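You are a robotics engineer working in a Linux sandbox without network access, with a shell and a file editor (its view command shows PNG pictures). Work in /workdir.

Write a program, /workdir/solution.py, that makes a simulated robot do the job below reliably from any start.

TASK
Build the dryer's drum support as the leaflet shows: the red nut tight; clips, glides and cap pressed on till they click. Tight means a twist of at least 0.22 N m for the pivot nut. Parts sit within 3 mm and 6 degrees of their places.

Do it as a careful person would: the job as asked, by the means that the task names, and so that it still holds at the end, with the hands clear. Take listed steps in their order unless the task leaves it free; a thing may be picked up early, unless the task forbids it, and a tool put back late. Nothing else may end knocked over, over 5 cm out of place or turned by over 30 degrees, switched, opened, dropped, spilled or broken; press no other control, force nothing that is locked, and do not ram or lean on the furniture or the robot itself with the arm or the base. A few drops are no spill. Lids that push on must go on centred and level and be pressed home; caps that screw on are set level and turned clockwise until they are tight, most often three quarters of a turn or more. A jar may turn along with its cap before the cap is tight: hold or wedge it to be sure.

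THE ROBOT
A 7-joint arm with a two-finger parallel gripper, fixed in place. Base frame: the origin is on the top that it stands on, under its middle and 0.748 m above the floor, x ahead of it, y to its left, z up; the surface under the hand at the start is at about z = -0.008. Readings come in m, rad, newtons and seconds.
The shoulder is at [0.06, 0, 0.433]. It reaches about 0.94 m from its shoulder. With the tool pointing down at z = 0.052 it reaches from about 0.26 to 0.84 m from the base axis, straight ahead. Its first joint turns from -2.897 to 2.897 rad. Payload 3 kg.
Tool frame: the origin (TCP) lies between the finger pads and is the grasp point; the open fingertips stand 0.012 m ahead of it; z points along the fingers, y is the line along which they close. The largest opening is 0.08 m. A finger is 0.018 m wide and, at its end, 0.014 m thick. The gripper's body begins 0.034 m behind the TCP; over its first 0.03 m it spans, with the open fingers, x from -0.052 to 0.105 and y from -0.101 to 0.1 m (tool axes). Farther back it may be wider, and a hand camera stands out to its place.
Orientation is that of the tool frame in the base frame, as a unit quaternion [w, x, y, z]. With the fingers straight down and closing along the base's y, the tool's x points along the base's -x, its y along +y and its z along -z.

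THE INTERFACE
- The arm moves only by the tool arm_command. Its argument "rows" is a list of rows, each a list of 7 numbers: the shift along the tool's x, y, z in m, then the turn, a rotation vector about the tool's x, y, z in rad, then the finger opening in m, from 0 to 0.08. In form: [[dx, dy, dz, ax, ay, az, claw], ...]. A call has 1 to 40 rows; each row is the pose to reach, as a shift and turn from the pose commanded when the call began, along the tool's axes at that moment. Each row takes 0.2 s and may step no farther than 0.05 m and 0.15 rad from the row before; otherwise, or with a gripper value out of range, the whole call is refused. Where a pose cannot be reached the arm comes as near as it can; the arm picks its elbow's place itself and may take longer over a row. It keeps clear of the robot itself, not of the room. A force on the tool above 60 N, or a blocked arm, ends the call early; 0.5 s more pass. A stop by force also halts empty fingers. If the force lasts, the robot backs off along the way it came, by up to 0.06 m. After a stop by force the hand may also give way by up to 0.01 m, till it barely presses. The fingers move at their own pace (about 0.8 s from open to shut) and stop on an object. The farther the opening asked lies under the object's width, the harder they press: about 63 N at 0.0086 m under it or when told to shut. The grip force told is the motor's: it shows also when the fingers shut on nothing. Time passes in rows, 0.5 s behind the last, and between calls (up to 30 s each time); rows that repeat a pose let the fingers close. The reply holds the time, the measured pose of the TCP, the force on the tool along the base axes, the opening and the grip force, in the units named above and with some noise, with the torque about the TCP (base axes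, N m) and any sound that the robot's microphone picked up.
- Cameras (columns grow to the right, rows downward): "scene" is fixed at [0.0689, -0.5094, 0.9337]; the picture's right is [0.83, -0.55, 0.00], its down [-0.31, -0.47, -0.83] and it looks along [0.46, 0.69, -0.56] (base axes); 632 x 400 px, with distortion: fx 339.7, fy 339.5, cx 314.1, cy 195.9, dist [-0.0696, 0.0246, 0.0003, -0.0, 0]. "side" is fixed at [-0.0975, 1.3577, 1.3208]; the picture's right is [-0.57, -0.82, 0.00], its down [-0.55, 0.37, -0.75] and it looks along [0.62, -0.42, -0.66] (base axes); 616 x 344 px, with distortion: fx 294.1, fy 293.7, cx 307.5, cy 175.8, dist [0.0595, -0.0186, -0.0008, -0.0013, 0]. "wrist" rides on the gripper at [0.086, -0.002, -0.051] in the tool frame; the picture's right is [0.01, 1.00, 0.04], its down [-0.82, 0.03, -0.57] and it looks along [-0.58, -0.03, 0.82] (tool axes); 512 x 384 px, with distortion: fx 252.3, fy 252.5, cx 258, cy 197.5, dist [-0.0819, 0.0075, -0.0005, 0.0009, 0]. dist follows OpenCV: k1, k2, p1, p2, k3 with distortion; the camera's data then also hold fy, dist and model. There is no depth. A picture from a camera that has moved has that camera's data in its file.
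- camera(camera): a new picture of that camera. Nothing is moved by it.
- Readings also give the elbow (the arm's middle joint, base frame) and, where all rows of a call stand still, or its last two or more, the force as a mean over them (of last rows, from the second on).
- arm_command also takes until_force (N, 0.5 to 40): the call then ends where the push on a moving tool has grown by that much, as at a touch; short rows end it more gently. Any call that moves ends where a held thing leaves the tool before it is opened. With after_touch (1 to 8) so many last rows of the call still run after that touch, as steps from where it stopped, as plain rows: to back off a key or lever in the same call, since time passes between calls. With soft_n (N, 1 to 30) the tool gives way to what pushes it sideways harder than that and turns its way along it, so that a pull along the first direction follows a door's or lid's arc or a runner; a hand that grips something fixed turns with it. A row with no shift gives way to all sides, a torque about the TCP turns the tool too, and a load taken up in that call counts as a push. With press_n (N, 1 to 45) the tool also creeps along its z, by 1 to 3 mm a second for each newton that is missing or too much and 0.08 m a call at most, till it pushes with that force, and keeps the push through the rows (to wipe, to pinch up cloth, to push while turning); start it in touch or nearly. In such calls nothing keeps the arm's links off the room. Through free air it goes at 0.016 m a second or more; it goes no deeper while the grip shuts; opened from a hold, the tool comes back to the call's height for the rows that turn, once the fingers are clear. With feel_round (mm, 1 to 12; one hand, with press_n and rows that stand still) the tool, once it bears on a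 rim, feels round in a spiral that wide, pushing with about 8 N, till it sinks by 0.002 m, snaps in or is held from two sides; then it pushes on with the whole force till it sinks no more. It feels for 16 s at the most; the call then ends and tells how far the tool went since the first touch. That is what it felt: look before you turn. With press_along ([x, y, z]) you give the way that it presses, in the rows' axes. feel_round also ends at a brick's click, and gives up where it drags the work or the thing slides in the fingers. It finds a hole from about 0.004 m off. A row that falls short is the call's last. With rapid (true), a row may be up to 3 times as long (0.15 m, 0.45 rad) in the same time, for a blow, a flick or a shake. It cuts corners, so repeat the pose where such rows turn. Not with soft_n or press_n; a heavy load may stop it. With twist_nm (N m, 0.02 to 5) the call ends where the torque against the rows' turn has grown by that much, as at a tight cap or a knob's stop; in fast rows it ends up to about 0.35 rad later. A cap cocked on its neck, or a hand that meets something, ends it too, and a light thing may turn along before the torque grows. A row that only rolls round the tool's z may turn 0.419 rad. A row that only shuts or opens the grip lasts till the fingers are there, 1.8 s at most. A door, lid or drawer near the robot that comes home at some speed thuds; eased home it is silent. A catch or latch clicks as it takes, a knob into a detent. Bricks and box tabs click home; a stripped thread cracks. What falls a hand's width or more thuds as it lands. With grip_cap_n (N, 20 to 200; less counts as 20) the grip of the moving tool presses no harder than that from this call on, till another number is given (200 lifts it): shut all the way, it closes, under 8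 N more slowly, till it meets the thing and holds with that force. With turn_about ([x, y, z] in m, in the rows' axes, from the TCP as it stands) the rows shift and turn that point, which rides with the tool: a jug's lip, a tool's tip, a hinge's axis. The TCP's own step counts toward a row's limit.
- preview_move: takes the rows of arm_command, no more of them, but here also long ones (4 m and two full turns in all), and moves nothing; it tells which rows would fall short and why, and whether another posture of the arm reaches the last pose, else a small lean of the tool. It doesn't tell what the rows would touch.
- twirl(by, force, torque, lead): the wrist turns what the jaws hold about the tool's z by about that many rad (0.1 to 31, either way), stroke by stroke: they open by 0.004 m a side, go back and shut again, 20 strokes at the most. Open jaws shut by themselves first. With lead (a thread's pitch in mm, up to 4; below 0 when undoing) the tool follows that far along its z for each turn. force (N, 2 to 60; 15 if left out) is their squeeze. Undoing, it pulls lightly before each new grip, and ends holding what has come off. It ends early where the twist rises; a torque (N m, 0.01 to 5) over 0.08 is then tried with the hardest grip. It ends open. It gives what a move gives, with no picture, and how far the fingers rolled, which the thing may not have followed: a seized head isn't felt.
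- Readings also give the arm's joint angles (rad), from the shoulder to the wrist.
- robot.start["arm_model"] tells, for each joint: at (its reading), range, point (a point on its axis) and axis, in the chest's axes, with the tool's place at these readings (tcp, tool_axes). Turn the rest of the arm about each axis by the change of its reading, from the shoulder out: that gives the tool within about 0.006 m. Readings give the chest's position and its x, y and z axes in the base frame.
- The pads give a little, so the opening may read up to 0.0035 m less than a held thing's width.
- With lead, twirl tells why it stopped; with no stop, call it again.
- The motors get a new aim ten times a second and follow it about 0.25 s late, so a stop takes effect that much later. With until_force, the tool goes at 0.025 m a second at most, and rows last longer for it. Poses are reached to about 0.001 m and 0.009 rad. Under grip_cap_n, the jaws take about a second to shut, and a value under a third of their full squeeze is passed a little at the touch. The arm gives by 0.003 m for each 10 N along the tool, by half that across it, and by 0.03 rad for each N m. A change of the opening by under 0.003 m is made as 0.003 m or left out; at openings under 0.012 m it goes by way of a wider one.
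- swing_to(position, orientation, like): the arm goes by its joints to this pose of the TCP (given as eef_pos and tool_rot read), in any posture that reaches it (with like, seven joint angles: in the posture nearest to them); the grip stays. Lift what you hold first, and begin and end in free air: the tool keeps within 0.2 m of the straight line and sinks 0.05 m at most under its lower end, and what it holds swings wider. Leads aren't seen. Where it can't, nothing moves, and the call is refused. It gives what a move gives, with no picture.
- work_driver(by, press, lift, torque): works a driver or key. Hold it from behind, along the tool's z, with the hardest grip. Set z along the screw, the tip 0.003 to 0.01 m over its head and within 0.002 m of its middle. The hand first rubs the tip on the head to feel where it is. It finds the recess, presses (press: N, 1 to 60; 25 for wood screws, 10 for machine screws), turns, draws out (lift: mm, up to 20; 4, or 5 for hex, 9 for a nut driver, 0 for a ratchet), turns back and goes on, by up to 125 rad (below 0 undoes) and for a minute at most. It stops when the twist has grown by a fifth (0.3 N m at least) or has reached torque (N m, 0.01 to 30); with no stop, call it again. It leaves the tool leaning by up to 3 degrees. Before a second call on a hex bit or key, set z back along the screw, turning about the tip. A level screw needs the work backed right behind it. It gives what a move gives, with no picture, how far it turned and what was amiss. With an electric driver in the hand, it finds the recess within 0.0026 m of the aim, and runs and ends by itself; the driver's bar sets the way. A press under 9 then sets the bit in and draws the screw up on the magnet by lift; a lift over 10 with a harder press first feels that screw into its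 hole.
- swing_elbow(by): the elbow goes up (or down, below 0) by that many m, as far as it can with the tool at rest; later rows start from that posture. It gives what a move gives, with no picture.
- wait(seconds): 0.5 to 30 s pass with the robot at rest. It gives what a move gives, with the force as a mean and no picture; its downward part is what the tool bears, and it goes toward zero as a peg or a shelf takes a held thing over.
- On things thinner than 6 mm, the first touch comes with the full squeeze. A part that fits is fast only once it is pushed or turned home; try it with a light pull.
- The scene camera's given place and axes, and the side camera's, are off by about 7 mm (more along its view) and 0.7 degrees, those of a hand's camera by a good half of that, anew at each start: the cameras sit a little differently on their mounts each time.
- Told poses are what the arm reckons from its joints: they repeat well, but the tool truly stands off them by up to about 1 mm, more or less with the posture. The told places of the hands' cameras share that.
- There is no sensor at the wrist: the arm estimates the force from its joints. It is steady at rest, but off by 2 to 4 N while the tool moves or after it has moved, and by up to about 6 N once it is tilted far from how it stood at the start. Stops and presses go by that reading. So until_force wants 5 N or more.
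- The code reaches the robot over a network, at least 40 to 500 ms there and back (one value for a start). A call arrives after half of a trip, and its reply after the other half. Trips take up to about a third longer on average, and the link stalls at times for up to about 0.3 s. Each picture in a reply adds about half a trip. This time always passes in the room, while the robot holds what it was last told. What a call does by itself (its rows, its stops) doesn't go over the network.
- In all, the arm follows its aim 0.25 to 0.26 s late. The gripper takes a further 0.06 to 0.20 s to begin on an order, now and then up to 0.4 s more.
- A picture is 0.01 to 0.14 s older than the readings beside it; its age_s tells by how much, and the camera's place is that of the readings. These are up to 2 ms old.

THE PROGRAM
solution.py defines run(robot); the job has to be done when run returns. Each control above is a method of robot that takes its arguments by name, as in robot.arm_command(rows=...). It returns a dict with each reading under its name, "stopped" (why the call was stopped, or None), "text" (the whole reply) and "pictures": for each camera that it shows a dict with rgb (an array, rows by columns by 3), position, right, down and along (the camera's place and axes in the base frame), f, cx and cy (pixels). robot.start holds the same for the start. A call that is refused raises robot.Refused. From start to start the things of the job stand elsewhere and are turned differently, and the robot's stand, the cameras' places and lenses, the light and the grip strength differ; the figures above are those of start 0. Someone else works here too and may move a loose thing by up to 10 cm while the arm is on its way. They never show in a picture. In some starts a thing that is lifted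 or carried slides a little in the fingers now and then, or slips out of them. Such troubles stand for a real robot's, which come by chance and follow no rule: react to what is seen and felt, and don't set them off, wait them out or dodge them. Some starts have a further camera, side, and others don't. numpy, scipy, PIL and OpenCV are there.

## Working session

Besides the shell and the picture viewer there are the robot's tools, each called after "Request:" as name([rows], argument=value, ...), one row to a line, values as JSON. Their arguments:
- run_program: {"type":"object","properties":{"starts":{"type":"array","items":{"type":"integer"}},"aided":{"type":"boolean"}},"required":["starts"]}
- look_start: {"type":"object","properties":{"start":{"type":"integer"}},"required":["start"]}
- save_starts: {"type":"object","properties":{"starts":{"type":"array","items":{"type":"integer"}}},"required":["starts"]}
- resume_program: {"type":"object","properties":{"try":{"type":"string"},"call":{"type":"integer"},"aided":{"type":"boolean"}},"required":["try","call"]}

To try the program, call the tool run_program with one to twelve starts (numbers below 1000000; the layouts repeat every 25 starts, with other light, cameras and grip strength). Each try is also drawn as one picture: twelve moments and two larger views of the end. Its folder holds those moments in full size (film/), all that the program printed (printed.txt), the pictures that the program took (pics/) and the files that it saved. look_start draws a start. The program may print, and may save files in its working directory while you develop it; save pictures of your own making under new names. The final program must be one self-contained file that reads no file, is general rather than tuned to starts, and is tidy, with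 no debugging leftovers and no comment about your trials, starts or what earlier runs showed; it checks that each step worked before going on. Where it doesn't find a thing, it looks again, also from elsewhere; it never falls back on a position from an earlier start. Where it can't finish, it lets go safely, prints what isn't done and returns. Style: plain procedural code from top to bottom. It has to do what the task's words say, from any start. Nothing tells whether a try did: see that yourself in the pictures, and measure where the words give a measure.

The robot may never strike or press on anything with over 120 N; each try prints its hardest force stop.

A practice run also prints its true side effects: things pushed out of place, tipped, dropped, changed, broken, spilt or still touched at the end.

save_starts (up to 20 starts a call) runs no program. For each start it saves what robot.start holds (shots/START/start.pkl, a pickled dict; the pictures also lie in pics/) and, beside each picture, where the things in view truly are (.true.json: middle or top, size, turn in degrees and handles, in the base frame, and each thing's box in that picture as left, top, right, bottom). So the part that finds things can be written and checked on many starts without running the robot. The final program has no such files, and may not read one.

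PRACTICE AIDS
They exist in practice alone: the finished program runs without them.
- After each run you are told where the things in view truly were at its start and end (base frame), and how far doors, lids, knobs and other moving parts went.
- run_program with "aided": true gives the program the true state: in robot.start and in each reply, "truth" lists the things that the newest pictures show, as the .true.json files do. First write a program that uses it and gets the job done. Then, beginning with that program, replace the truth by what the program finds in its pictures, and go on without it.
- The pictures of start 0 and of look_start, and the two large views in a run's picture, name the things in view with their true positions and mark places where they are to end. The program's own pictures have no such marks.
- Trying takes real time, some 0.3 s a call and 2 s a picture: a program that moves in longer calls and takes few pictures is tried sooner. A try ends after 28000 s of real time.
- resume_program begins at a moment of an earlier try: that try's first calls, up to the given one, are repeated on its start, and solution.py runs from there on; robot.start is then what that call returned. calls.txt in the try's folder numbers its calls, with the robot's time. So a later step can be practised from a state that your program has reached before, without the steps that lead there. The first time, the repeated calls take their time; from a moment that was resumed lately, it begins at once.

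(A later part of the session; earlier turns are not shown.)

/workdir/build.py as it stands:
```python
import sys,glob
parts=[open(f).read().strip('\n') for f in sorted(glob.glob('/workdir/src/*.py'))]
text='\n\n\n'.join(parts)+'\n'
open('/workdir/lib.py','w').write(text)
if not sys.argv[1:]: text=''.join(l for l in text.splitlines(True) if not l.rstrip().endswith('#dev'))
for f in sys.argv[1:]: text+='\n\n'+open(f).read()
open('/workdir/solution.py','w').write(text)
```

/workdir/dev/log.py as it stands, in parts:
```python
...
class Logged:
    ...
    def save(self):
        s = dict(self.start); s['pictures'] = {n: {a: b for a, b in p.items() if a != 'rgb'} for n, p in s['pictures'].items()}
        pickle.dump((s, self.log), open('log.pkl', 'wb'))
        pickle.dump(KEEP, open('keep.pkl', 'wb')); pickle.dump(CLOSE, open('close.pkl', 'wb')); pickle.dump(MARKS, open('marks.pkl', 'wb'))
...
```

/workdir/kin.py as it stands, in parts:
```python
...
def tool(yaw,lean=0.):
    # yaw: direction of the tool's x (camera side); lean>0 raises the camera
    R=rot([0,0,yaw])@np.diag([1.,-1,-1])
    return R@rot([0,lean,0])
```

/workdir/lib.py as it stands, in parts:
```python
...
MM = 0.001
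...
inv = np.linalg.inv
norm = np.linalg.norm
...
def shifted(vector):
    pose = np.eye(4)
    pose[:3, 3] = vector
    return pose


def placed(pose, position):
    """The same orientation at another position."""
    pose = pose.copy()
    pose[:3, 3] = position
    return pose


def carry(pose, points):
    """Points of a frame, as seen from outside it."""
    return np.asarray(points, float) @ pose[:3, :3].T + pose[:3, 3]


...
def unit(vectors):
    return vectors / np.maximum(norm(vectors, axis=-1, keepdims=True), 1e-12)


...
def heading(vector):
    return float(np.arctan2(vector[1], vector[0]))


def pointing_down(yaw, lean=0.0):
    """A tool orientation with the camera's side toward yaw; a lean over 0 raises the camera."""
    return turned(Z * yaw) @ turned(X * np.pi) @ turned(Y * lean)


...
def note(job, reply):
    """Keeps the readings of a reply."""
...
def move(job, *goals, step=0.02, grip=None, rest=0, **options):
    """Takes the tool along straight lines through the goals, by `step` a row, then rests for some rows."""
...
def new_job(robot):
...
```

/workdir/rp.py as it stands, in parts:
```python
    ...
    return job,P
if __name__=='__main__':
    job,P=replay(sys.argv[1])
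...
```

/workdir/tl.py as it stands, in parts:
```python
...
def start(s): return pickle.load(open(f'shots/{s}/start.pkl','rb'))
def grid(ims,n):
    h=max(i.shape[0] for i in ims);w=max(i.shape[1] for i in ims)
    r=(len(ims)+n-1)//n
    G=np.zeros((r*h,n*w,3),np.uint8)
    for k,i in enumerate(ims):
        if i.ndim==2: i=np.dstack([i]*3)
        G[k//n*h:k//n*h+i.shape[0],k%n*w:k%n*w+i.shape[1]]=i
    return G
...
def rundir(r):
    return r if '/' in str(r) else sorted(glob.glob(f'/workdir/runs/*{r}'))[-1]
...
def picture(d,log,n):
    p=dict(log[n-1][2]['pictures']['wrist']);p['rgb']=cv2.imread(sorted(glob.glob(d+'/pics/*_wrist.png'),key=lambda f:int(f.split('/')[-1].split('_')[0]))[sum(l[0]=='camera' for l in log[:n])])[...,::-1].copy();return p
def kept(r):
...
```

Request:
run_program(starts=[47010,48011,49013,50023,51020,52014])

```text
start 47010: the program ran to its end; ended at 918 s after 345 calls; force stops 0; side effects: none; picture: runs/032_start47010/film.png
truly, at the start (base frame, m): drum support bracket middle [0.472, 0.146, 0.042], turned -14.0 degrees; idler arm middle [0.581, 0.277, 0.027], turned 31.0 degrees; idler pulley middle [0.694, 0.257, 0.018], turned -55.0 degrees; brass spacer middle [0.18, 0.369, 0.014], turned 16.0 degrees; drum roller middle [0.288, 0.329, 0.022], turned -14.0 degrees; fiber washer middle [0.174, 0.217, 0.017], turned 146.0 degrees; brass spacer middle [0.211, 0.236, 0.014], turned 129.0 degrees; drum roller middle [0.249, 0.175, 0.022], turned -152.0 degrees; fiber washer middle [0.167, 0.147, 0.017], turned 2.0 degrees; pivot nut middle [0.671, 0.157, 0.016], turned 119.0 degrees; axle cap middle [0.758, 0.084, 0.015], turned 24.0 degrees; triangle clip middle [0.854, 0.13, 0.002], turned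 -89.0 degrees; drum glide middle [0.786, -0.045, 0.007], turned 60.0 degrees; triangle clip middle [0.843, 0.183, 0.009], turned 79.0 degrees; drum glide middle [0.804, 0.073, 0.016], turned -90.0 degrees; orange t-shirt middle [0.023, 0.399, 0.034], its own corners (two of the hem, then the upper outer ends) [[0.102, 0.389, 0.003], [0.029, 0.394, 0.003], [-0.007, 0.505, 0.003], [0.063, 0.313, 0.003]], the middle of its top edge [-0.055, 0.437, 0.007], 20% lying open
truly, at the end (base frame, m): drum support bracket middle [0.472, 0.146, 0.042], turned -14.0 degrees; idler arm middle [0.464, 0.105, 0.041], turned -14.0 degrees; idler pulley middle [0.51, 0.094, 0.04], turned -59.0 degrees; drum roller middle [0.579, 0.148, 0.048], turned -88.0 degrees; fiber washer middle [0.379, 0.199, 0.064], turned 142.0 degrees; drum roller middle [0.379, 0.2, 0.048], turned 90.0 degrees; fiber washer middle [0.58, 0.149, 0.064], turned -9.0 degrees; pivot nut middle [0.418, 0.116, 0.038], turned -126.0 degrees; axle cap middle [0.51, 0.094, 0.059], turned 56.0 degrees; triangle clip middle [0.576, 0.148, 0.071], turned 106.0 degrees; drum glide middle [0.511, 0.186, 0.03], turned -15.0 degrees; triangle clip middle [0.379, 0.203, 0.071], turned -15.0 degrees; drum glide middle [0.457, 0.2, 0.03], turned -15.0 degrees; green work board middle [0.485, 0.189, 0.007], turned -11.0 degrees; drum support leaflet middle [0.586, 0.492, 0.131], turned -3.0 degrees
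Setback: a swing was stopped: the held thing left the tool; the commanded pose is now the measured one.
Setback: the glide has slipped out of the fingers.
The nut bore a twist of 0.34 N m.
The drum support is built.

start 48011: the program ran to its end; ended at 711 s after 325 calls; force stops 0; side effects: none; picture: runs/032_start48011/film.png
truly, at the start (base frame, m): drum support bracket middle [0.539, 0.03, 0.034], turned -19.0 degrees; idler arm middle [0.538, 0.19, 0.02], turned 171.0 degrees; idler pulley middle [0.666, 0.145, 0.012], turned 19.0 degrees; brass spacer middle [0.301, 0.136, 0.007], turned 148.0 degrees; drum roller middle [0.366, 0.253, 0.015], turned 152.0 degrees; brass spacer middle [0.306, 0.266, 0.007], turned -158.0 degrees; drum roller middle [0.296, -0.024, 0.012], turned 131.0 degrees; pivot nut middle [0.754, 0.015, 0.009], turned -104.0 degrees; axle cap middle [0.716, -0.147, 0.0], turned -7.0 degrees; triangle clip middle [0.851, -0.016, 0.006], turned 38.0 degrees; drum glide middle [0.853, -0.075, 0.01], turned -102.0 degrees; triangle clip middle [0.787, 0.091, 0.006], turned -38.0 degrees; drum glide middle [0.783, -0.171, 0.0], turned -98.0 degrees; green work board middle [0.538, 0.082, 0.0], turned -14.0 degrees
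truly, at the end (base frame, m): drum support bracket middle [0.539, 0.029, 0.034], turned -19.0 degrees; idler arm middle [0.53, -0.008, 0.033], turned -19.0 degrees; idler pulley middle [0.57, -0.023, 0.032], turned -15.0 degrees; brass spacer middle [0.457, 0.087, 0.02], turned 145.0 degrees; drum roller middle [0.64, 0.023, 0.039], turned 92.0 degrees; fiber washer middle [0.456, 0.087, 0.055], turned 168.0 degrees; brass spacer middle [0.641, 0.023, 0.02], turned 154.0 degrees; drum roller middle [0.457, 0.087, 0.039], turned -67.0 degrees; fiber washer middle [0.64, 0.024, 0.055], turned 117.0 degrees; pivot nut middle [0.487, 0.006, 0.03], turned -50.0 degrees; axle cap middle [0.571, -0.023, 0.05], turned 4.0 degrees; triangle clip middle [0.638, 0.023, 0.061], turned 100.0 degrees; drum glide middle [0.579, 0.064, 0.023], turned 161.0 degrees; triangle clip middle [0.458, 0.09, 0.061], turned -20.0 degrees; drum glide middle [0.53, 0.081, 0.023], turned 161.0 degrees; green work board middle [0.539, 0.082, 0.0], turned -14.0 degrees
The nut bore a twist of 0.33 N m.
The drum support is built.

start 49013: the program ran to its end; ended at 699 s after 346 calls; force stops 0; side effects: none; picture: runs/032_start49013/film.png
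truly, at the start (base frame, m): drum support bracket middle [0.544, 0.293, 0.037], turned 88.0 degrees; idler arm middle [0.588, 0.063, 0.024], turned 168.0 degrees; idler pulley middle [0.444, 0.058, 0.014], turned -93.0 degrees; brass spacer middle [0.76, 0.103, 0.009], turned -175.0 degrees; drum roller middle [0.693, 0.113, 0.018], turned -70.0 degrees; fiber washer middle [0.79, 0.19, 0.012], turned -19.0 degrees; brass spacer middle [0.823, 0.078, 0.009], turned 14.0 degrees; drum roller middle [0.724, 0.279, 0.018], turned 178.0 degrees; fiber washer middle [0.798, 0.258, 0.012], turned 166.0 degrees; pivot nut middle [0.437, 0.294, 0.012], turned 47.0 degrees; axle cap middle [0.257, 0.363, 0.002], turned 153.0 degrees; triangle clip middle [0.219, 0.124, 0.008], turned -49.0 degrees; drum glide middle [0.201, 0.335, 0.009], turned 146.0 degrees; triangle clip middle [0.176, 0.073, 0.008], turned -135.0 degrees; drum glide middle [0.166, 0.226, 0.012], turned 119.0 degrees; green work board middle [0.48, 0.178, 0.002], turned 177.0 degrees
truly, at the end (base frame, m): drum support bracket middle [0.546, 0.295, 0.037], turned 87.0 degrees; idler arm middle [0.589, 0.295, 0.036], turned 87.0 degrees; idler pulley middle [0.592, 0.344, 0.034], turned -96.0 degrees; brass spacer middle [0.51, 0.189, 0.023], turned -176.0 degrees; drum roller middle [0.521, 0.403, 0.041], turned -55.0 degrees; fiber washer middle [0.521, 0.403, 0.058], turned -37.0 degrees; drum roller middle [0.51, 0.189, 0.045], turned -145.0 degrees; fiber washer middle [0.509, 0.189, 0.062], turned 134.0 degrees; pivot nut middle [0.587, 0.246, 0.033], turned 3.0 degrees; axle cap middle [0.592, 0.344, 0.054], turned 164.0 degrees; triangle clip middle [0.507, 0.19, 0.068], turned 87.0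 degrees; drum glide middle [0.493, 0.268, 0.025], turned -93.0 degrees; triangle clip middle [0.523, 0.406, 0.065], turned -33.0 degrees; drum glide middle [0.496, 0.326, 0.024], turned -93.0 degrees; green work board middle [0.481, 0.178, 0.002], turned 177.0 degrees
truly, parts that move: brown carton back bottom flap turns from 90 (shut) to 0 (open) degrees: 0 at the start, 0 to 0 on the way, 0 at the end
Setback: a swing was stopped: the held thing left the tool; the commanded pose is now the measured one.
Setback: the spacer has slipped out of the fingers.
Setback: the spacer has slipped out of the fingers.
Setback: the roller has slipped out of the fingers.
The nut bore a twist of 0.33 N m.
The drum support is built.

start 50023: the program ran to its end; ended at 722 s after 324 calls; force stops 0; side effects: none; picture: runs/032_start50023/film.png
truly, at the start (base frame, m): drum support bracket middle [0.491, 0.148, 0.04], turned -3.0 degrees; idler arm middle [0.485, 0.294, 0.024], turned 149.0 degrees; idler pulley middle [0.612, 0.311, 0.015], turned 14.0 degrees; brass spacer middle [0.223, 0.34, 0.01], turned 174.0 degrees; drum roller middle [0.345, 0.349, 0.019], turned -72.0 degrees; fiber washer middle [0.164, 0.205, 0.012], turned -7.0 degrees; brass spacer middle [0.175, 0.305, 0.01], turned 63.0 degrees; drum roller middle [0.26, 0.137, 0.019], turned -72.0 degrees; fiber washer middle [0.157, 0.14, 0.012], turned -179.0 degrees; pivot nut middle [0.644, 0.007, 0.003], turned 27.0 degrees; axle cap middle [0.783, -0.007, 0.002], turned -172.0 degrees; triangle clip middle [0.772, 0.193, 0.008], turned 25.0 degrees; drum glide middle [0.73, 0.06, 0.013], turned -145.0 degrees; triangle clip middle [0.827, 0.285, 0.008], turned -157.0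 degrees; drum glide middle [0.785, 0.06, 0.013], turned 133.0 degrees; green work board middle [0.486, 0.2, 0.002], turned -7.0 degrees
truly, at the end (base frame, m): drum support bracket middle [0.491, 0.148, 0.04], turned -3.0 degrees; idler arm middle [0.492, 0.105, 0.039], turned -2.0 degrees; idler pulley middle [0.542, 0.103, 0.038], turned 26.0 degrees; drum roller middle [0.384, 0.185, 0.046], turned -104.0 degrees; fiber washer middle [0.384, 0.185, 0.063], turned 5.0 degrees; drum roller middle [0.602, 0.174, 0.046], turned 124.0 degrees; fiber washer middle [0.603, 0.174, 0.063], turned 168.0 degrees; pivot nut middle [0.442, 0.107, 0.035], turned 171.0 degrees; axle cap middle [0.542, 0.102, 0.058], turned -115.0 degrees; triangle clip middle [0.384, 0.188, 0.07], turned -3.0 degrees; drum glide middle [0.465, 0.202, 0.027], turned -3.0 degrees; triangle clip middle [0.602, 0.177, 0.07], turned -3.0 degrees; drum glide middle [0.523, 0.199, 0.027], turned -4.0 degrees; green work board middle [0.487, 0.2, 0.002], turned -7.0 degrees; drum support leaflet middle [0.644, 0.491, 0.127], turned -9.0 degrees
The nut bore a twist of 0.37 N m.
The drum support is built.

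start 51020: the program ran to its end; ended at 1620 s after 825 calls; force stops 3, the hardest at 96 N; side effects: ds washer0 on the floor; ds washer0 was dropped, not set down; picture: runs/032_start51020/film.png
truly, at the start (base frame, m): drum support bracket middle [0.466, 0.039, 0.036], turned -101.0 degrees; idler arm middle [0.578, 0.324, 0.013], turned -4.0 degrees; idler pulley middle [0.663, 0.185, 0.014], turned -6.0 degrees; brass spacer middle [0.322, 0.369, 0.0], turned 173.0 degrees; drum roller middle [0.313, 0.28, 0.018], turned -85.0 degrees; fiber washer middle [0.206, 0.198, 0.012], turned -174.0 degrees; brass spacer middle [0.195, 0.289, 0.009], turned 144.0 degrees; drum roller middle [0.29, 0.158, 0.018], turned 11.0 degrees; fiber washer middle [0.2, 0.14, 0.012], turned 22.0 degrees; pivot nut middle [0.592, 0.13, 0.011], turned -132.0 degrees; axle cap middle [0.73, 0.042, 0.011], turned 110.0 degrees; triangle clip middle [0.889, 0.057, -0.002], turned -127.0 degrees; drum glide middle [0.764, 0.097, 0.012], turned 16.0 degrees; triangle clip middle [0.771, 0.163, 0.008], turned -2.0 degrees; drum glide middle [0.697, -0.043, 0.003], turned 148.0 degrees; green work board middle [0.528, 0.165, 0.002], turned -12.0 degrees
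truly, at the end (base frame, m): drum support bracket middle [0.464, 0.032, 0.035], turned -99.0 degrees; idler arm middle [0.578, 0.324, 0.013], turned -4.0 degrees; idler pulley middle [0.663, 0.185, 0.014], turned -6.0 degrees; drum roller middle [0.477, -0.075, 0.036], turned 162.0 degrees; drum roller middle [0.509, 0.128, 0.046], turned 1.0 degrees; fiber washer middle [0.509, 0.127, 0.062], turned -12.0 degrees; pivot nut middle [0.592, 0.13, 0.011], turned -132.0 degrees; axle cap middle [0.73, 0.042, 0.011], turned 110.0 degrees; triangle clip middle [0.889, 0.057, -0.002], turned -127.0 degrees; drum glide middle [0.508, -0.002, 0.022], turned -100.0 degrees; triangle clip middle [0.771, 0.163, 0.008], turned -2.0 degrees; drum glide middle [0.517, 0.052, 0.025], turned 81.0 degrees; green work board middle [0.528, 0.165, 0.002], turned -12.0 degrees
truly, parts that move: brown carton front bottom flap turns from 90 (shut) to 0 (open) degrees: 0 at the start, 0 to 0 on the way, 0 at the end
Setback: the fingers did not close well on the washer.
Setback: there is no room to take the washer.
Setback: the washer was not found.
Setback: there is no room to take the washer.
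Setback: there is no room to take the washer.
Setback: there is no room to take the washer.
Setback: there is no room to take the washer.
Setback: there is no room to take the washer.
Setback: a swing was stopped: the force on the tool passed its limit at 84 N (the readings are from after the stop); the commanded pose is now the measured one.
Setback: a swing was stopped: the force on the tool passed its limit at 96 N (the readings are from after the stop); the commanded pose is now the measured one.
Setback: a swing was stopped: the force on the tool passed its limit at 74 N (the readings are from after the stop); the commanded pose is now the measured one.
Setback: there is no room to take the washer.
Not done: washer, clip, clip, idler arm, nut, pulley, cap

start 52014: the program ran to its end; ended at 909 s after 349 calls; force stops 0; side effects: none; picture: runs/032_start52014/film.png
truly, at the start (base frame, m): drum support bracket middle [0.452, -0.152, 0.041], turned 121.0 degrees; idler arm middle [0.599, 0.004, 0.026], turned -77.0 degrees; idler pulley middle [0.683, -0.193, 0.017], turned 102.0 degrees; brass spacer middle [0.377, 0.094, 0.012], turned 112.0 degrees; drum roller middle [0.447, 0.127, 0.021], turned -13.0 degrees; fiber washer middle [0.268, 0.075, 0.015], turned -9.0 degrees; brass spacer middle [0.354, 0.239, 0.002], turned -165.0 degrees; drum roller middle [0.322, 0.011, 0.021], turned 107.0 degrees; fiber washer middle [0.23, 0.03, 0.015], turned 137.0 degrees; pivot nut middle [0.549, -0.326, 0.005], turned 109.0 degrees; axle cap middle [0.693, -0.253, 0.014], turned -155.0 degrees; triangle clip middle [0.839, -0.153, 0.007], turned 68.0 degrees; drum glide middle [0.704, -0.425, 0.005], turned -122.0 degrees; triangle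 clip middle [0.791, -0.113, 0.006], turned 145.0 degrees; drum glide middle [0.665, -0.387, 0.004], turned -23.0 degrees
truly, at the end (base frame, m): drum support bracket middle [0.453, -0.152, 0.041], turned 121.0 degrees; idler arm middle [0.487, -0.128, 0.039], turned 121.0 degrees; idler pulley middle [0.464, -0.087, 0.038], turned 116.0 degrees; brass spacer middle [0.481, -0.256, 0.026], turned 99.0 degrees; drum roller middle [0.374, -0.078, 0.046], turned -24.0 degrees; fiber washer middle [0.375, -0.078, 0.063], turned 113.0 degrees; brass spacer middle [0.374, -0.079, 0.026], turned -66.0 degrees; drum roller middle [0.481, -0.255, 0.046], turned -77.0 degrees; fiber washer middle [0.481, -0.255, 0.063], turned -73.0 degrees; pivot nut middle [0.511, -0.168, 0.036], turned -94.0 degrees; axle cap middle [0.463, -0.088, 0.058], turned 162.0 degrees; triangle clip middle [0.377, -0.08, 0.069], turned -118.0 degrees; drum glide middle [0.396, -0.154, 0.029], turned 121.0 degrees; triangle clip middle [0.484, -0.257, 0.069], turned -119.0 degrees; drum glide middle [0.425, -0.201, 0.029], turned 120.0 degrees; green work board middle [0.527, -0.084, 0.005], turned -38.0 degrees
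Setback: the roller has slipped out of the fingers.
The nut bore a twist of 0.31 N m.
The drum support is built.
```

```bash
cd /workdir; cat > x5.py <<'E'
from tl import *
import sys
d=rundir(sys.argv[1]); calls=[l.split() for l in open(d+'/calls.txt')]
cams=[int(c[0]) for c in calls if c[-1]=='camera']
F=sorted(glob.glob(d+'/pics/*_wrist.png'),key=lambda f:int(f.split('/')[-1].split('_')[0]))[1:]
def pic(n):
    f=F[cams.index(n)]; p=json.load(open(f[:-3]+'json')); p['rgb']=cv2.imread(f)[...,::-1].copy(); return p
if __name__=='__main__':
    print(''.join((f' {c[0]}' if int(c[0])%20==0 else '')+c[-1][0] for c in calls if c[0].isdigit()))
E
python3 x5.py 032_start51020
```

```text
ascscscscscsscscscs 20cscscscscascaaasscaa 40aaaacscscascaaasscaa 60aaaacscscascaaascaaa 80acscscascaaascaaaaac 100sscscascaaasscaaaacs 120cscascaaascaaaacscsc 140asscaaascaaaaacscscs 160cascaaaaascscscscscs 180cscscscscscscscscscs 200scsscscscsssaaaaaass 220sssssssssssssssssssa 240aaaaasscscscscscsscs 260cscscsscscscscsscscs 280cscscscscscscascscsc 300scscscscscscsscscscs 320cscscsssscscscscscsc 340scscscscscscscscscsc 360scscscscscscscscscsc 380ascsscsscscscscscscs 400cscscscscscscscssssc 420scscscscascscscscscs 440scscsscscscsscscscsc 460scscscscscsscsssscss 480cscscscscscscscscscs 500cscscscascscscsscscs 520scsscscsscscscscscsc 540scscscscscasscscscsc 560scsscscscscscscscscs 580cscscscscscscscscscs 600cscscscscscscsscscsc 620scssscscscscscscscsc 640scascscsscscscscscsc 660scscscscsssscscscscs 680cascscscsscscsscsscs 700csscscscscscscscscsc 720scscsssscssasasasscs 740csscscscscscscscscsc 760scscscscscscscscscsc 780scscscscscscsscscsca 800sc
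```

View /workdir/runs/032_start51020/film.png

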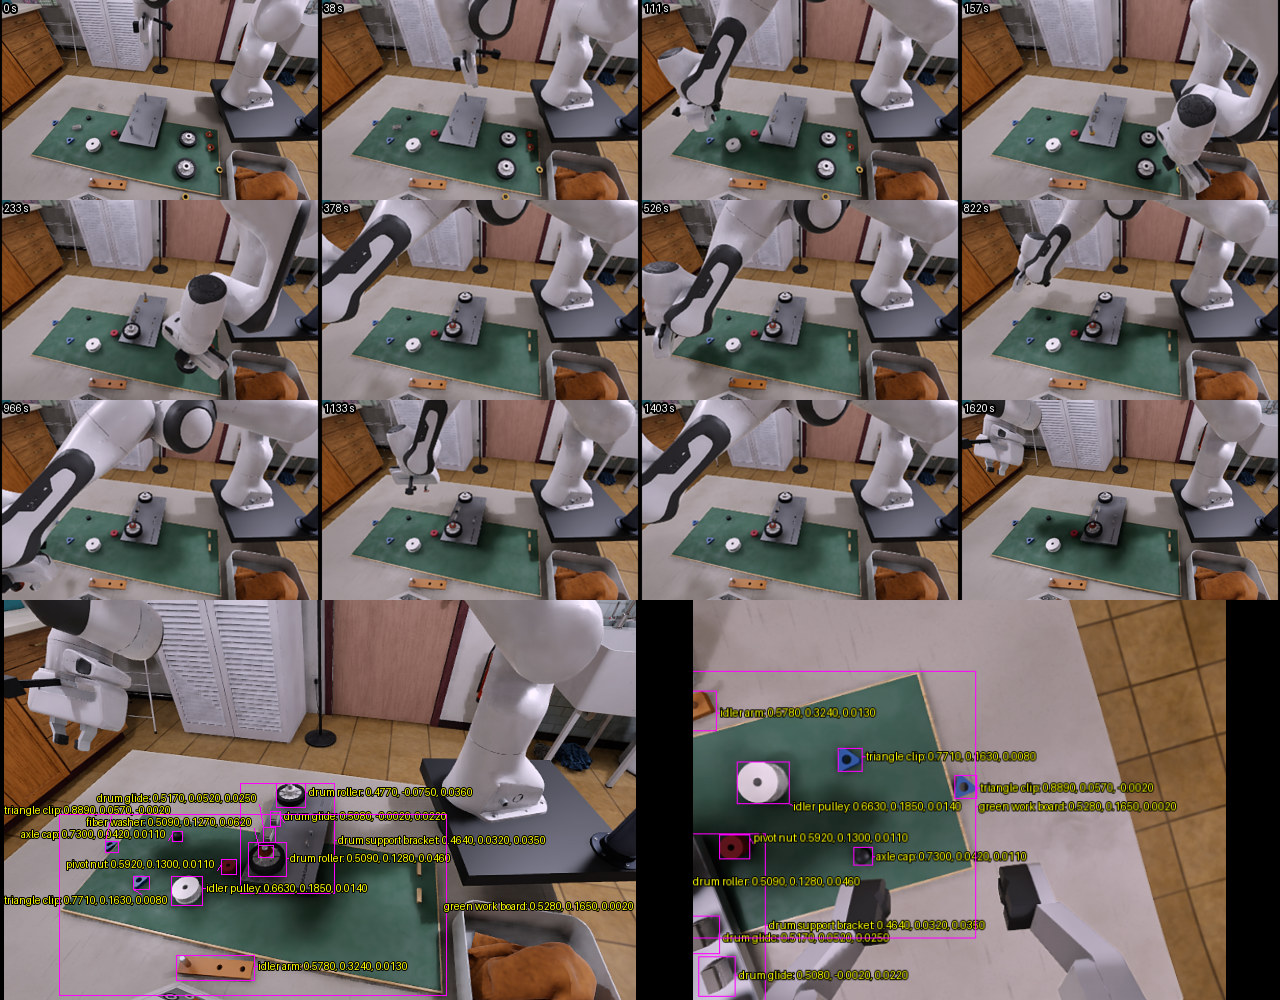

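```bash
cd /workdir && cat > x6.py <<'E'
from x5 import *
ims=[]
for n in map(int,sys.argv[2:]):
    while n not in cams: n-=1
    p=pic(n); print(n,np.round(p['position'],3),np.round(p['along'],2)); im=p['rgb'][::-1,::-1].copy(); cv2.putText(im,str(n),(5,18),0,.6,(255,255,0),2); ims.append(im)
save('a',grid(ims,3))
E
python3 x6.py 032_start51020 163 292 379 427 721 723 728 738 740; sed -n 720,742p runs/032_start51020/calls.txt | tr '\n' ';'
```

```text
163 [0.328 0.228 0.082] [-0.86 -0.25 -0.45]
292 [ 0.789 -0.112  0.115] [ 0.89  0.02 -0.45]
379 [0.734 0.292 0.138] [ 0.58  0.61 -0.54]
427 [ 0.788 -0.108  0.115] [ 0.89  0.02 -0.45]
721 [0.183 0.28  0.185] [-0.62 -0.28 -0.73]
723 [0.076 0.339 0.208] [-0.2  -0.53 -0.83]
728 [-0.063  0.363  0.139] [-0.3  -0.79 -0.54]
738 [0.197 0.429 0.329] [-0.02  0.01 -1.  ]
740 [0.448 0.37  0.329] [-0.02  0.02 -1.  ]
720 1447.2 s swing_to;721 1447.3 s camera;722 1449.4 s swing_to;723 1449.5 s camera;724 1454.4 s swing_to;725 1459.1 s swing_to;726 1463.5 s swing_to;727 1464.5 s swing_to;728 1464.7 s camera;729 1467.9 s swing_to;730 1470.7 s swing_to;731 1472.6 s arm_command;732 1473.9 s swing_to;733 1475.3 s arm_command;734 1476.7 s swing_to;735 1478.9 s arm_command;736 1480.4 s swing_to;737 1483.6 s swing_to;738 1483.7 s camera;739 1485.7 s swing_to;740 1485.8 s camera;741 1488.0 s swing_to;742 1489.4 s swing_to;
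```

View /workdir/v/a.png

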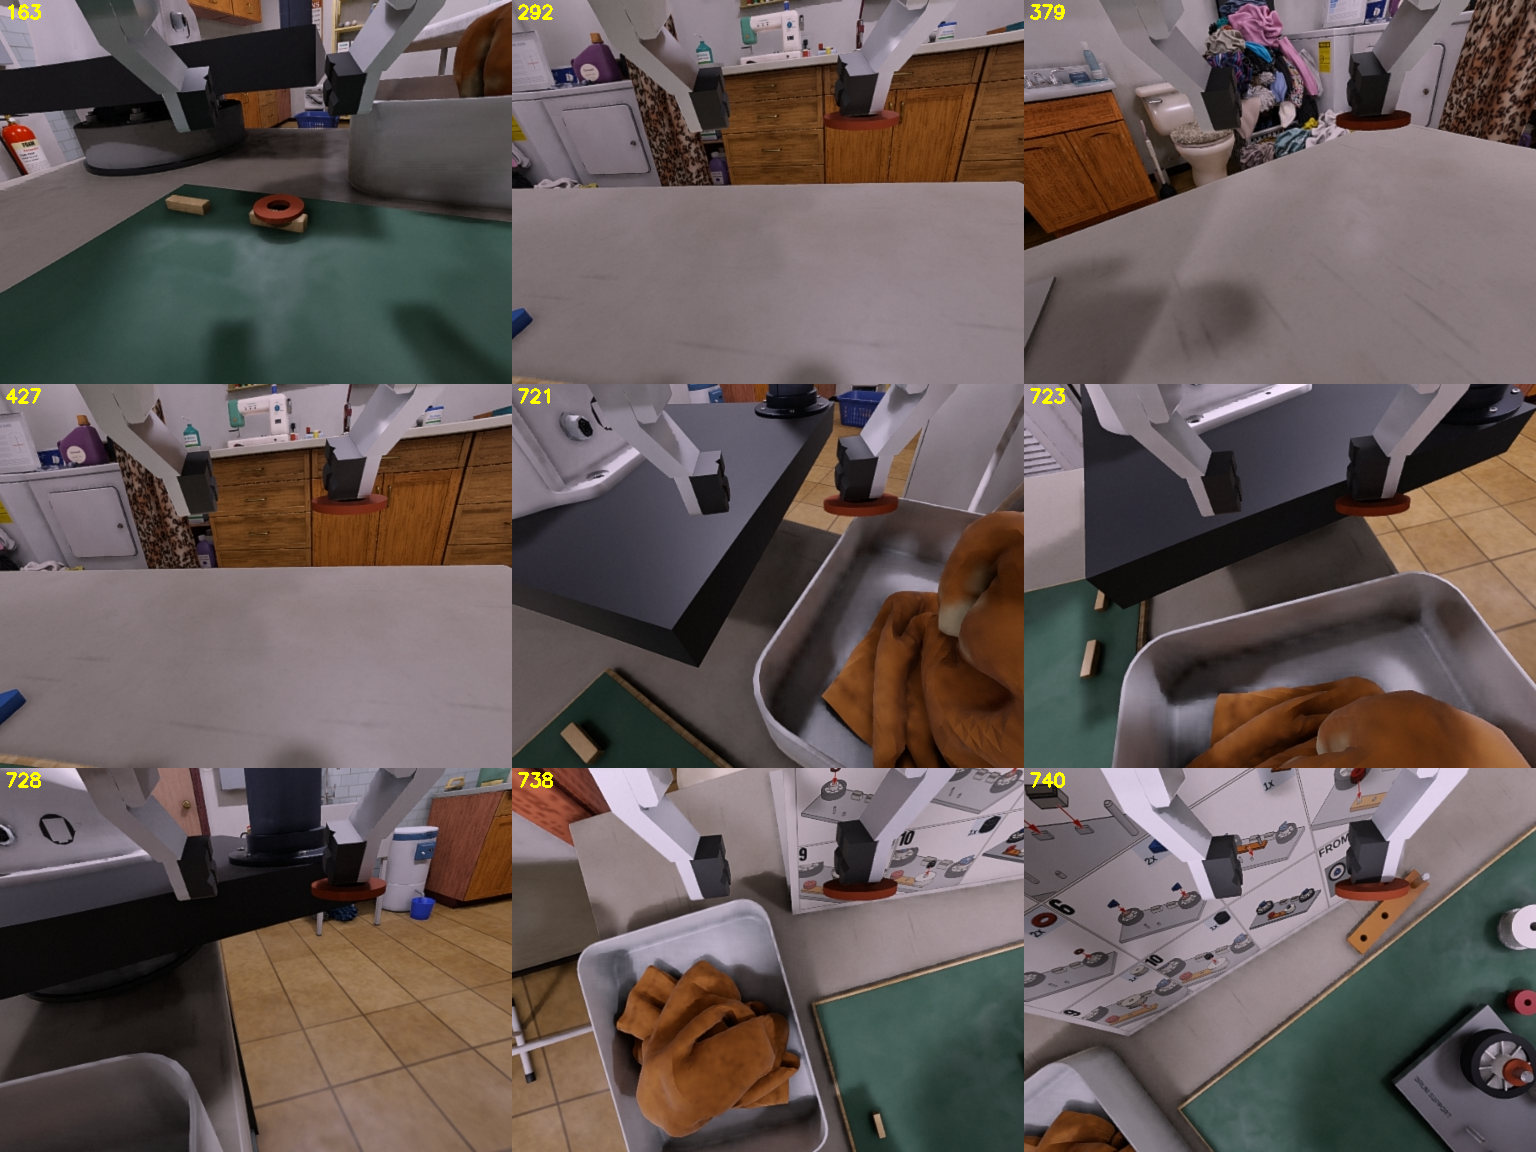

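```bash
cd /workdir; cat > dev/wg.py <<'E'
def st(job, tag):
    r = job.robot.camera(camera="wrist")
    W = [t for t in r["truth"] if "washer" in t["name"]]
    w = min(W, key=lambda t: norm(np.array(t["centre"]) - job.tool[:3, 3]), default=None)
    print(tag, job.gap, w and ((carry(inv(job.tool), w["centre"]) * 1e3).round(1), w["centre"], w["tilt"]))
def run(robot):
    job = Record(robot=robot, clicked=False, grip=robot.start["finger_gap"]); note(job, robot.start)
    print(job.tool.round(3)); st(job, 'down'); g = job.gap
    r = move(job, grip=0, rest=2, grip_cap_n=20); st(job, 'shut'); print(r['wrist_force'], r['grip_force'])
    move(job, grip=g, rest=2); st(job, 'open')
    move(job, job.tool @ shifted(-Z * 0.05)); st(job, 'up')
E
python3 build.py dev/wg.py; sed -n 160,169p runs/032_start51020/calls.txt
```

```text
160 304.1 s camera
161 307.7 s arm_command
162 309.1 s swing_to
163 309.2 s camera
164 312.0 s arm_command
165 315.1 s arm_command
166 316.5 s arm_command
167 317.7 s arm_command
168 320.5 s arm_command
169 325.5 s swing_to
```

Request:
resume_program(try="032_start51020", call=164, aided=true)

```text
start 51020: the program ran to its end; ended at 317 s after 7 calls; force stops 0; side effects: none; picture: runs/033_start51020/film.png
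truly, at the start (base frame, m): drum support bracket middle [0.466, 0.039, 0.036], turned -101.0 degrees; idler arm middle [0.578, 0.324, 0.013], turned -4.0 degrees; idler pulley middle [0.663, 0.185, 0.014], turned -6.0 degrees; brass spacer middle [0.322, 0.369, 0.0], turned 173.0 degrees; drum roller middle [0.313, 0.28, 0.018], turned -85.0 degrees; fiber washer middle [0.206, 0.198, 0.012], turned -174.0 degrees; brass spacer middle [0.195, 0.289, 0.009], turned 144.0 degrees; drum roller middle [0.29, 0.158, 0.018], turned 11.0 degrees; fiber washer middle [0.2, 0.14, 0.012], turned 22.0 degrees; pivot nut middle [0.592, 0.13, 0.011], turned -132.0 degrees; axle cap middle [0.73, 0.042, 0.011], turned 110.0 degrees; triangle clip middle [0.889, 0.057, -0.002], turned -127.0 degrees; drum glide middle [0.764, 0.097, 0.012], turned 16.0 degrees; triangle clip middle [0.771, 0.163, 0.008], turned -2.0 degrees; drum glide middle [0.697, -0.043, 0.003], turned 148.0 degrees; green work board middle [0.528, 0.165, 0.002], turned -12.0 degrees
truly, at the end (base frame, m): drum support bracket middle [0.464, 0.032, 0.035], turned -99.0 degrees; idler arm middle [0.578, 0.324, 0.013], turned -4.0 degrees; idler pulley middle [0.663, 0.185, 0.014], turned -6.0 degrees; drum roller middle [0.477, -0.075, 0.036], turned 162.0 degrees; fiber washer middle [0.206, 0.198, 0.012], turned -174.0 degrees; drum roller middle [0.509, 0.128, 0.046], turned 1.0 degrees; fiber washer middle [0.509, 0.127, 0.062], turned -12.0 degrees; pivot nut middle [0.592, 0.13, 0.011], turned -132.0 degrees; axle cap middle [0.73, 0.042, 0.011], turned 110.0 degrees; triangle clip middle [0.889, 0.057, -0.002], turned -127.0 degrees; drum glide middle [0.508, -0.002, 0.022], turned -100.0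 degrees; triangle clip middle [0.771, 0.163, 0.008], turned -2.0 degrees; drum glide middle [0.517, 0.052, 0.025], turned 81.0 degrees; orange t-shirt middle [0.071, 0.386, 0.03], its own corners (two of the hem, then the upper outer ends) [[0.149, 0.374, 0.0], [0.077, 0.381, -0.001], [0.043, 0.493, -0.001], [0.108, 0.299, -0.001]], the middle of its top edge [-0.006, 0.426, 0.003], 20% lying open; wash basin middle [0.076, 0.395, 0.026], turned 78.0 degrees; green work board middle [0.528, 0.165, 0.002], turned -12.0 degrees
[[ 0.872  0.256 -0.417  0.204]
 [ 0.231 -0.967 -0.109  0.198]
 [-0.431 -0.001 -0.902  0.025]
 [ 0.     0.     0.     1.   ]]
down 0.0439 (array([ 7.7,  1.1, 10.8]), [0.206, 0.198, 0.012], 0)
shut 0.026 (array([ 7.6,  0.8, 11.3]), [0.206, 0.198, 0.012], 0)
[1.2, -1.2, -2.2] 16.5
open 0.0441 (array([ 7.7,  0.7, 11.3]), [0.206, 0.198, 0.012], 0)
up 0.0441 (array([ 7.4,  0.8, 61.4]), [0.206, 0.198, 0.012], 0)
```

```bash
cd /workdir; cat > dev/wg2.py <<'E'
import pickle
def run(robot):
    job = new_job(robot); rng = np.random.default_rng(int(abs(job.tool[0, 3]) * 1e6)); out = []
    def truth(name): return [t for t in robot.camera(camera="wrist")["truth"] if name in t["name"]]
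    T = robot.start["truth"]
    homes = [np.array(t["centre"]) for t in T if "washer" in t["name"]]
    job.table = homes[0][2] - 0.019
    along = unit(homes[0] - homes[1]); along *= np.sign(along @ -homes[0])
    def washer():
        return min(truth("washer"), key=lambda t: norm(np.array(t["centre"]) - home), default=None)
    def tool_for(c, lean, h, yaw):
        R = pointing_down(yaw, lean); up = R[2, :3]
        corner = np.array([-0.009 * np.sign(up[0]), 0, 0.012])
        p = np.array([-0.008 * np.clip(up[0] / 0.45, -1, 1), 0, 0.011])
        p = p + up * (h * MM - (p - corner) @ up)
        return placed(R, c - R[:3, :3] @ p)
    for home in homes:
        move(job, shifted(Z * (0.25 - job.tool[2, 3])) @ job.tool, grip=0.044)
        yaw = heading(along) + 0.4 * np.sign(np.cross(along, -home)[2])
        move(job, placed(pointing_down(yaw), home + Z * 0.2 - unit(home) * 0.05), step=0.04)
        move(job, placed(pointing_down(yaw), home + Z * 0.04)); w = washer()
        for k in range(36):
            if not w or w["tilt"] > 5 or abs(w["centre"][2] - home[2]) > 0.003: break
            lean, h = np.radians(rng.choice([0, 15, 25, 40, -20])), rng.choice([3.7, 5.7, 8.3])
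            off = rng.uniform(-1, 1, 3) * (0.8, 0.8, 0.5) * MM
            t = tool_for(np.array(w["centre"]) + off, lean, h, yaw)
            move(job, shifted(Z * 0.02) @ t, step=0.02); move(job, t, step=0.008, rest=1)
            before = carry(inv(job.tool), w["centre"])
            g1 = move(job, grip=0, rest=2, grip_cap_n=20)["finger_gap"]; g2 = held = None
            if abs(g1 - 0.027) < 0.005:
                g2 = move(job, job.tool, shifted(Z * 0.015) @ job.tool, step=0.008, rest=5, grip_cap_n=200)["finger_gap"]
                x = washer(); held = x and (carry(inv(job.tool), x["centre"]), x["tilt"])
                if x and g2 > 0.015: move(job, shifted(home - x["centre"] + Z * 0.0003) @ job.tool, step=0.005, rest=1)
            move(job, grip=0.044, rest=2); move(job, shifted(Z * 0.025) @ job.tool); w = washer()
            out.append((round(np.degrees(lean)), h, before, g1, g2, held, w and w["tilt"], w and np.array(w["centre"]) - home))
            pickle.dump(out, open("trials.pkl", "wb"))
    move(job, shifted(Z * 0.1) @ job.tool); print(len(out))
E
python3 build.py dev/wg2.py
```

```text
(no output)
```

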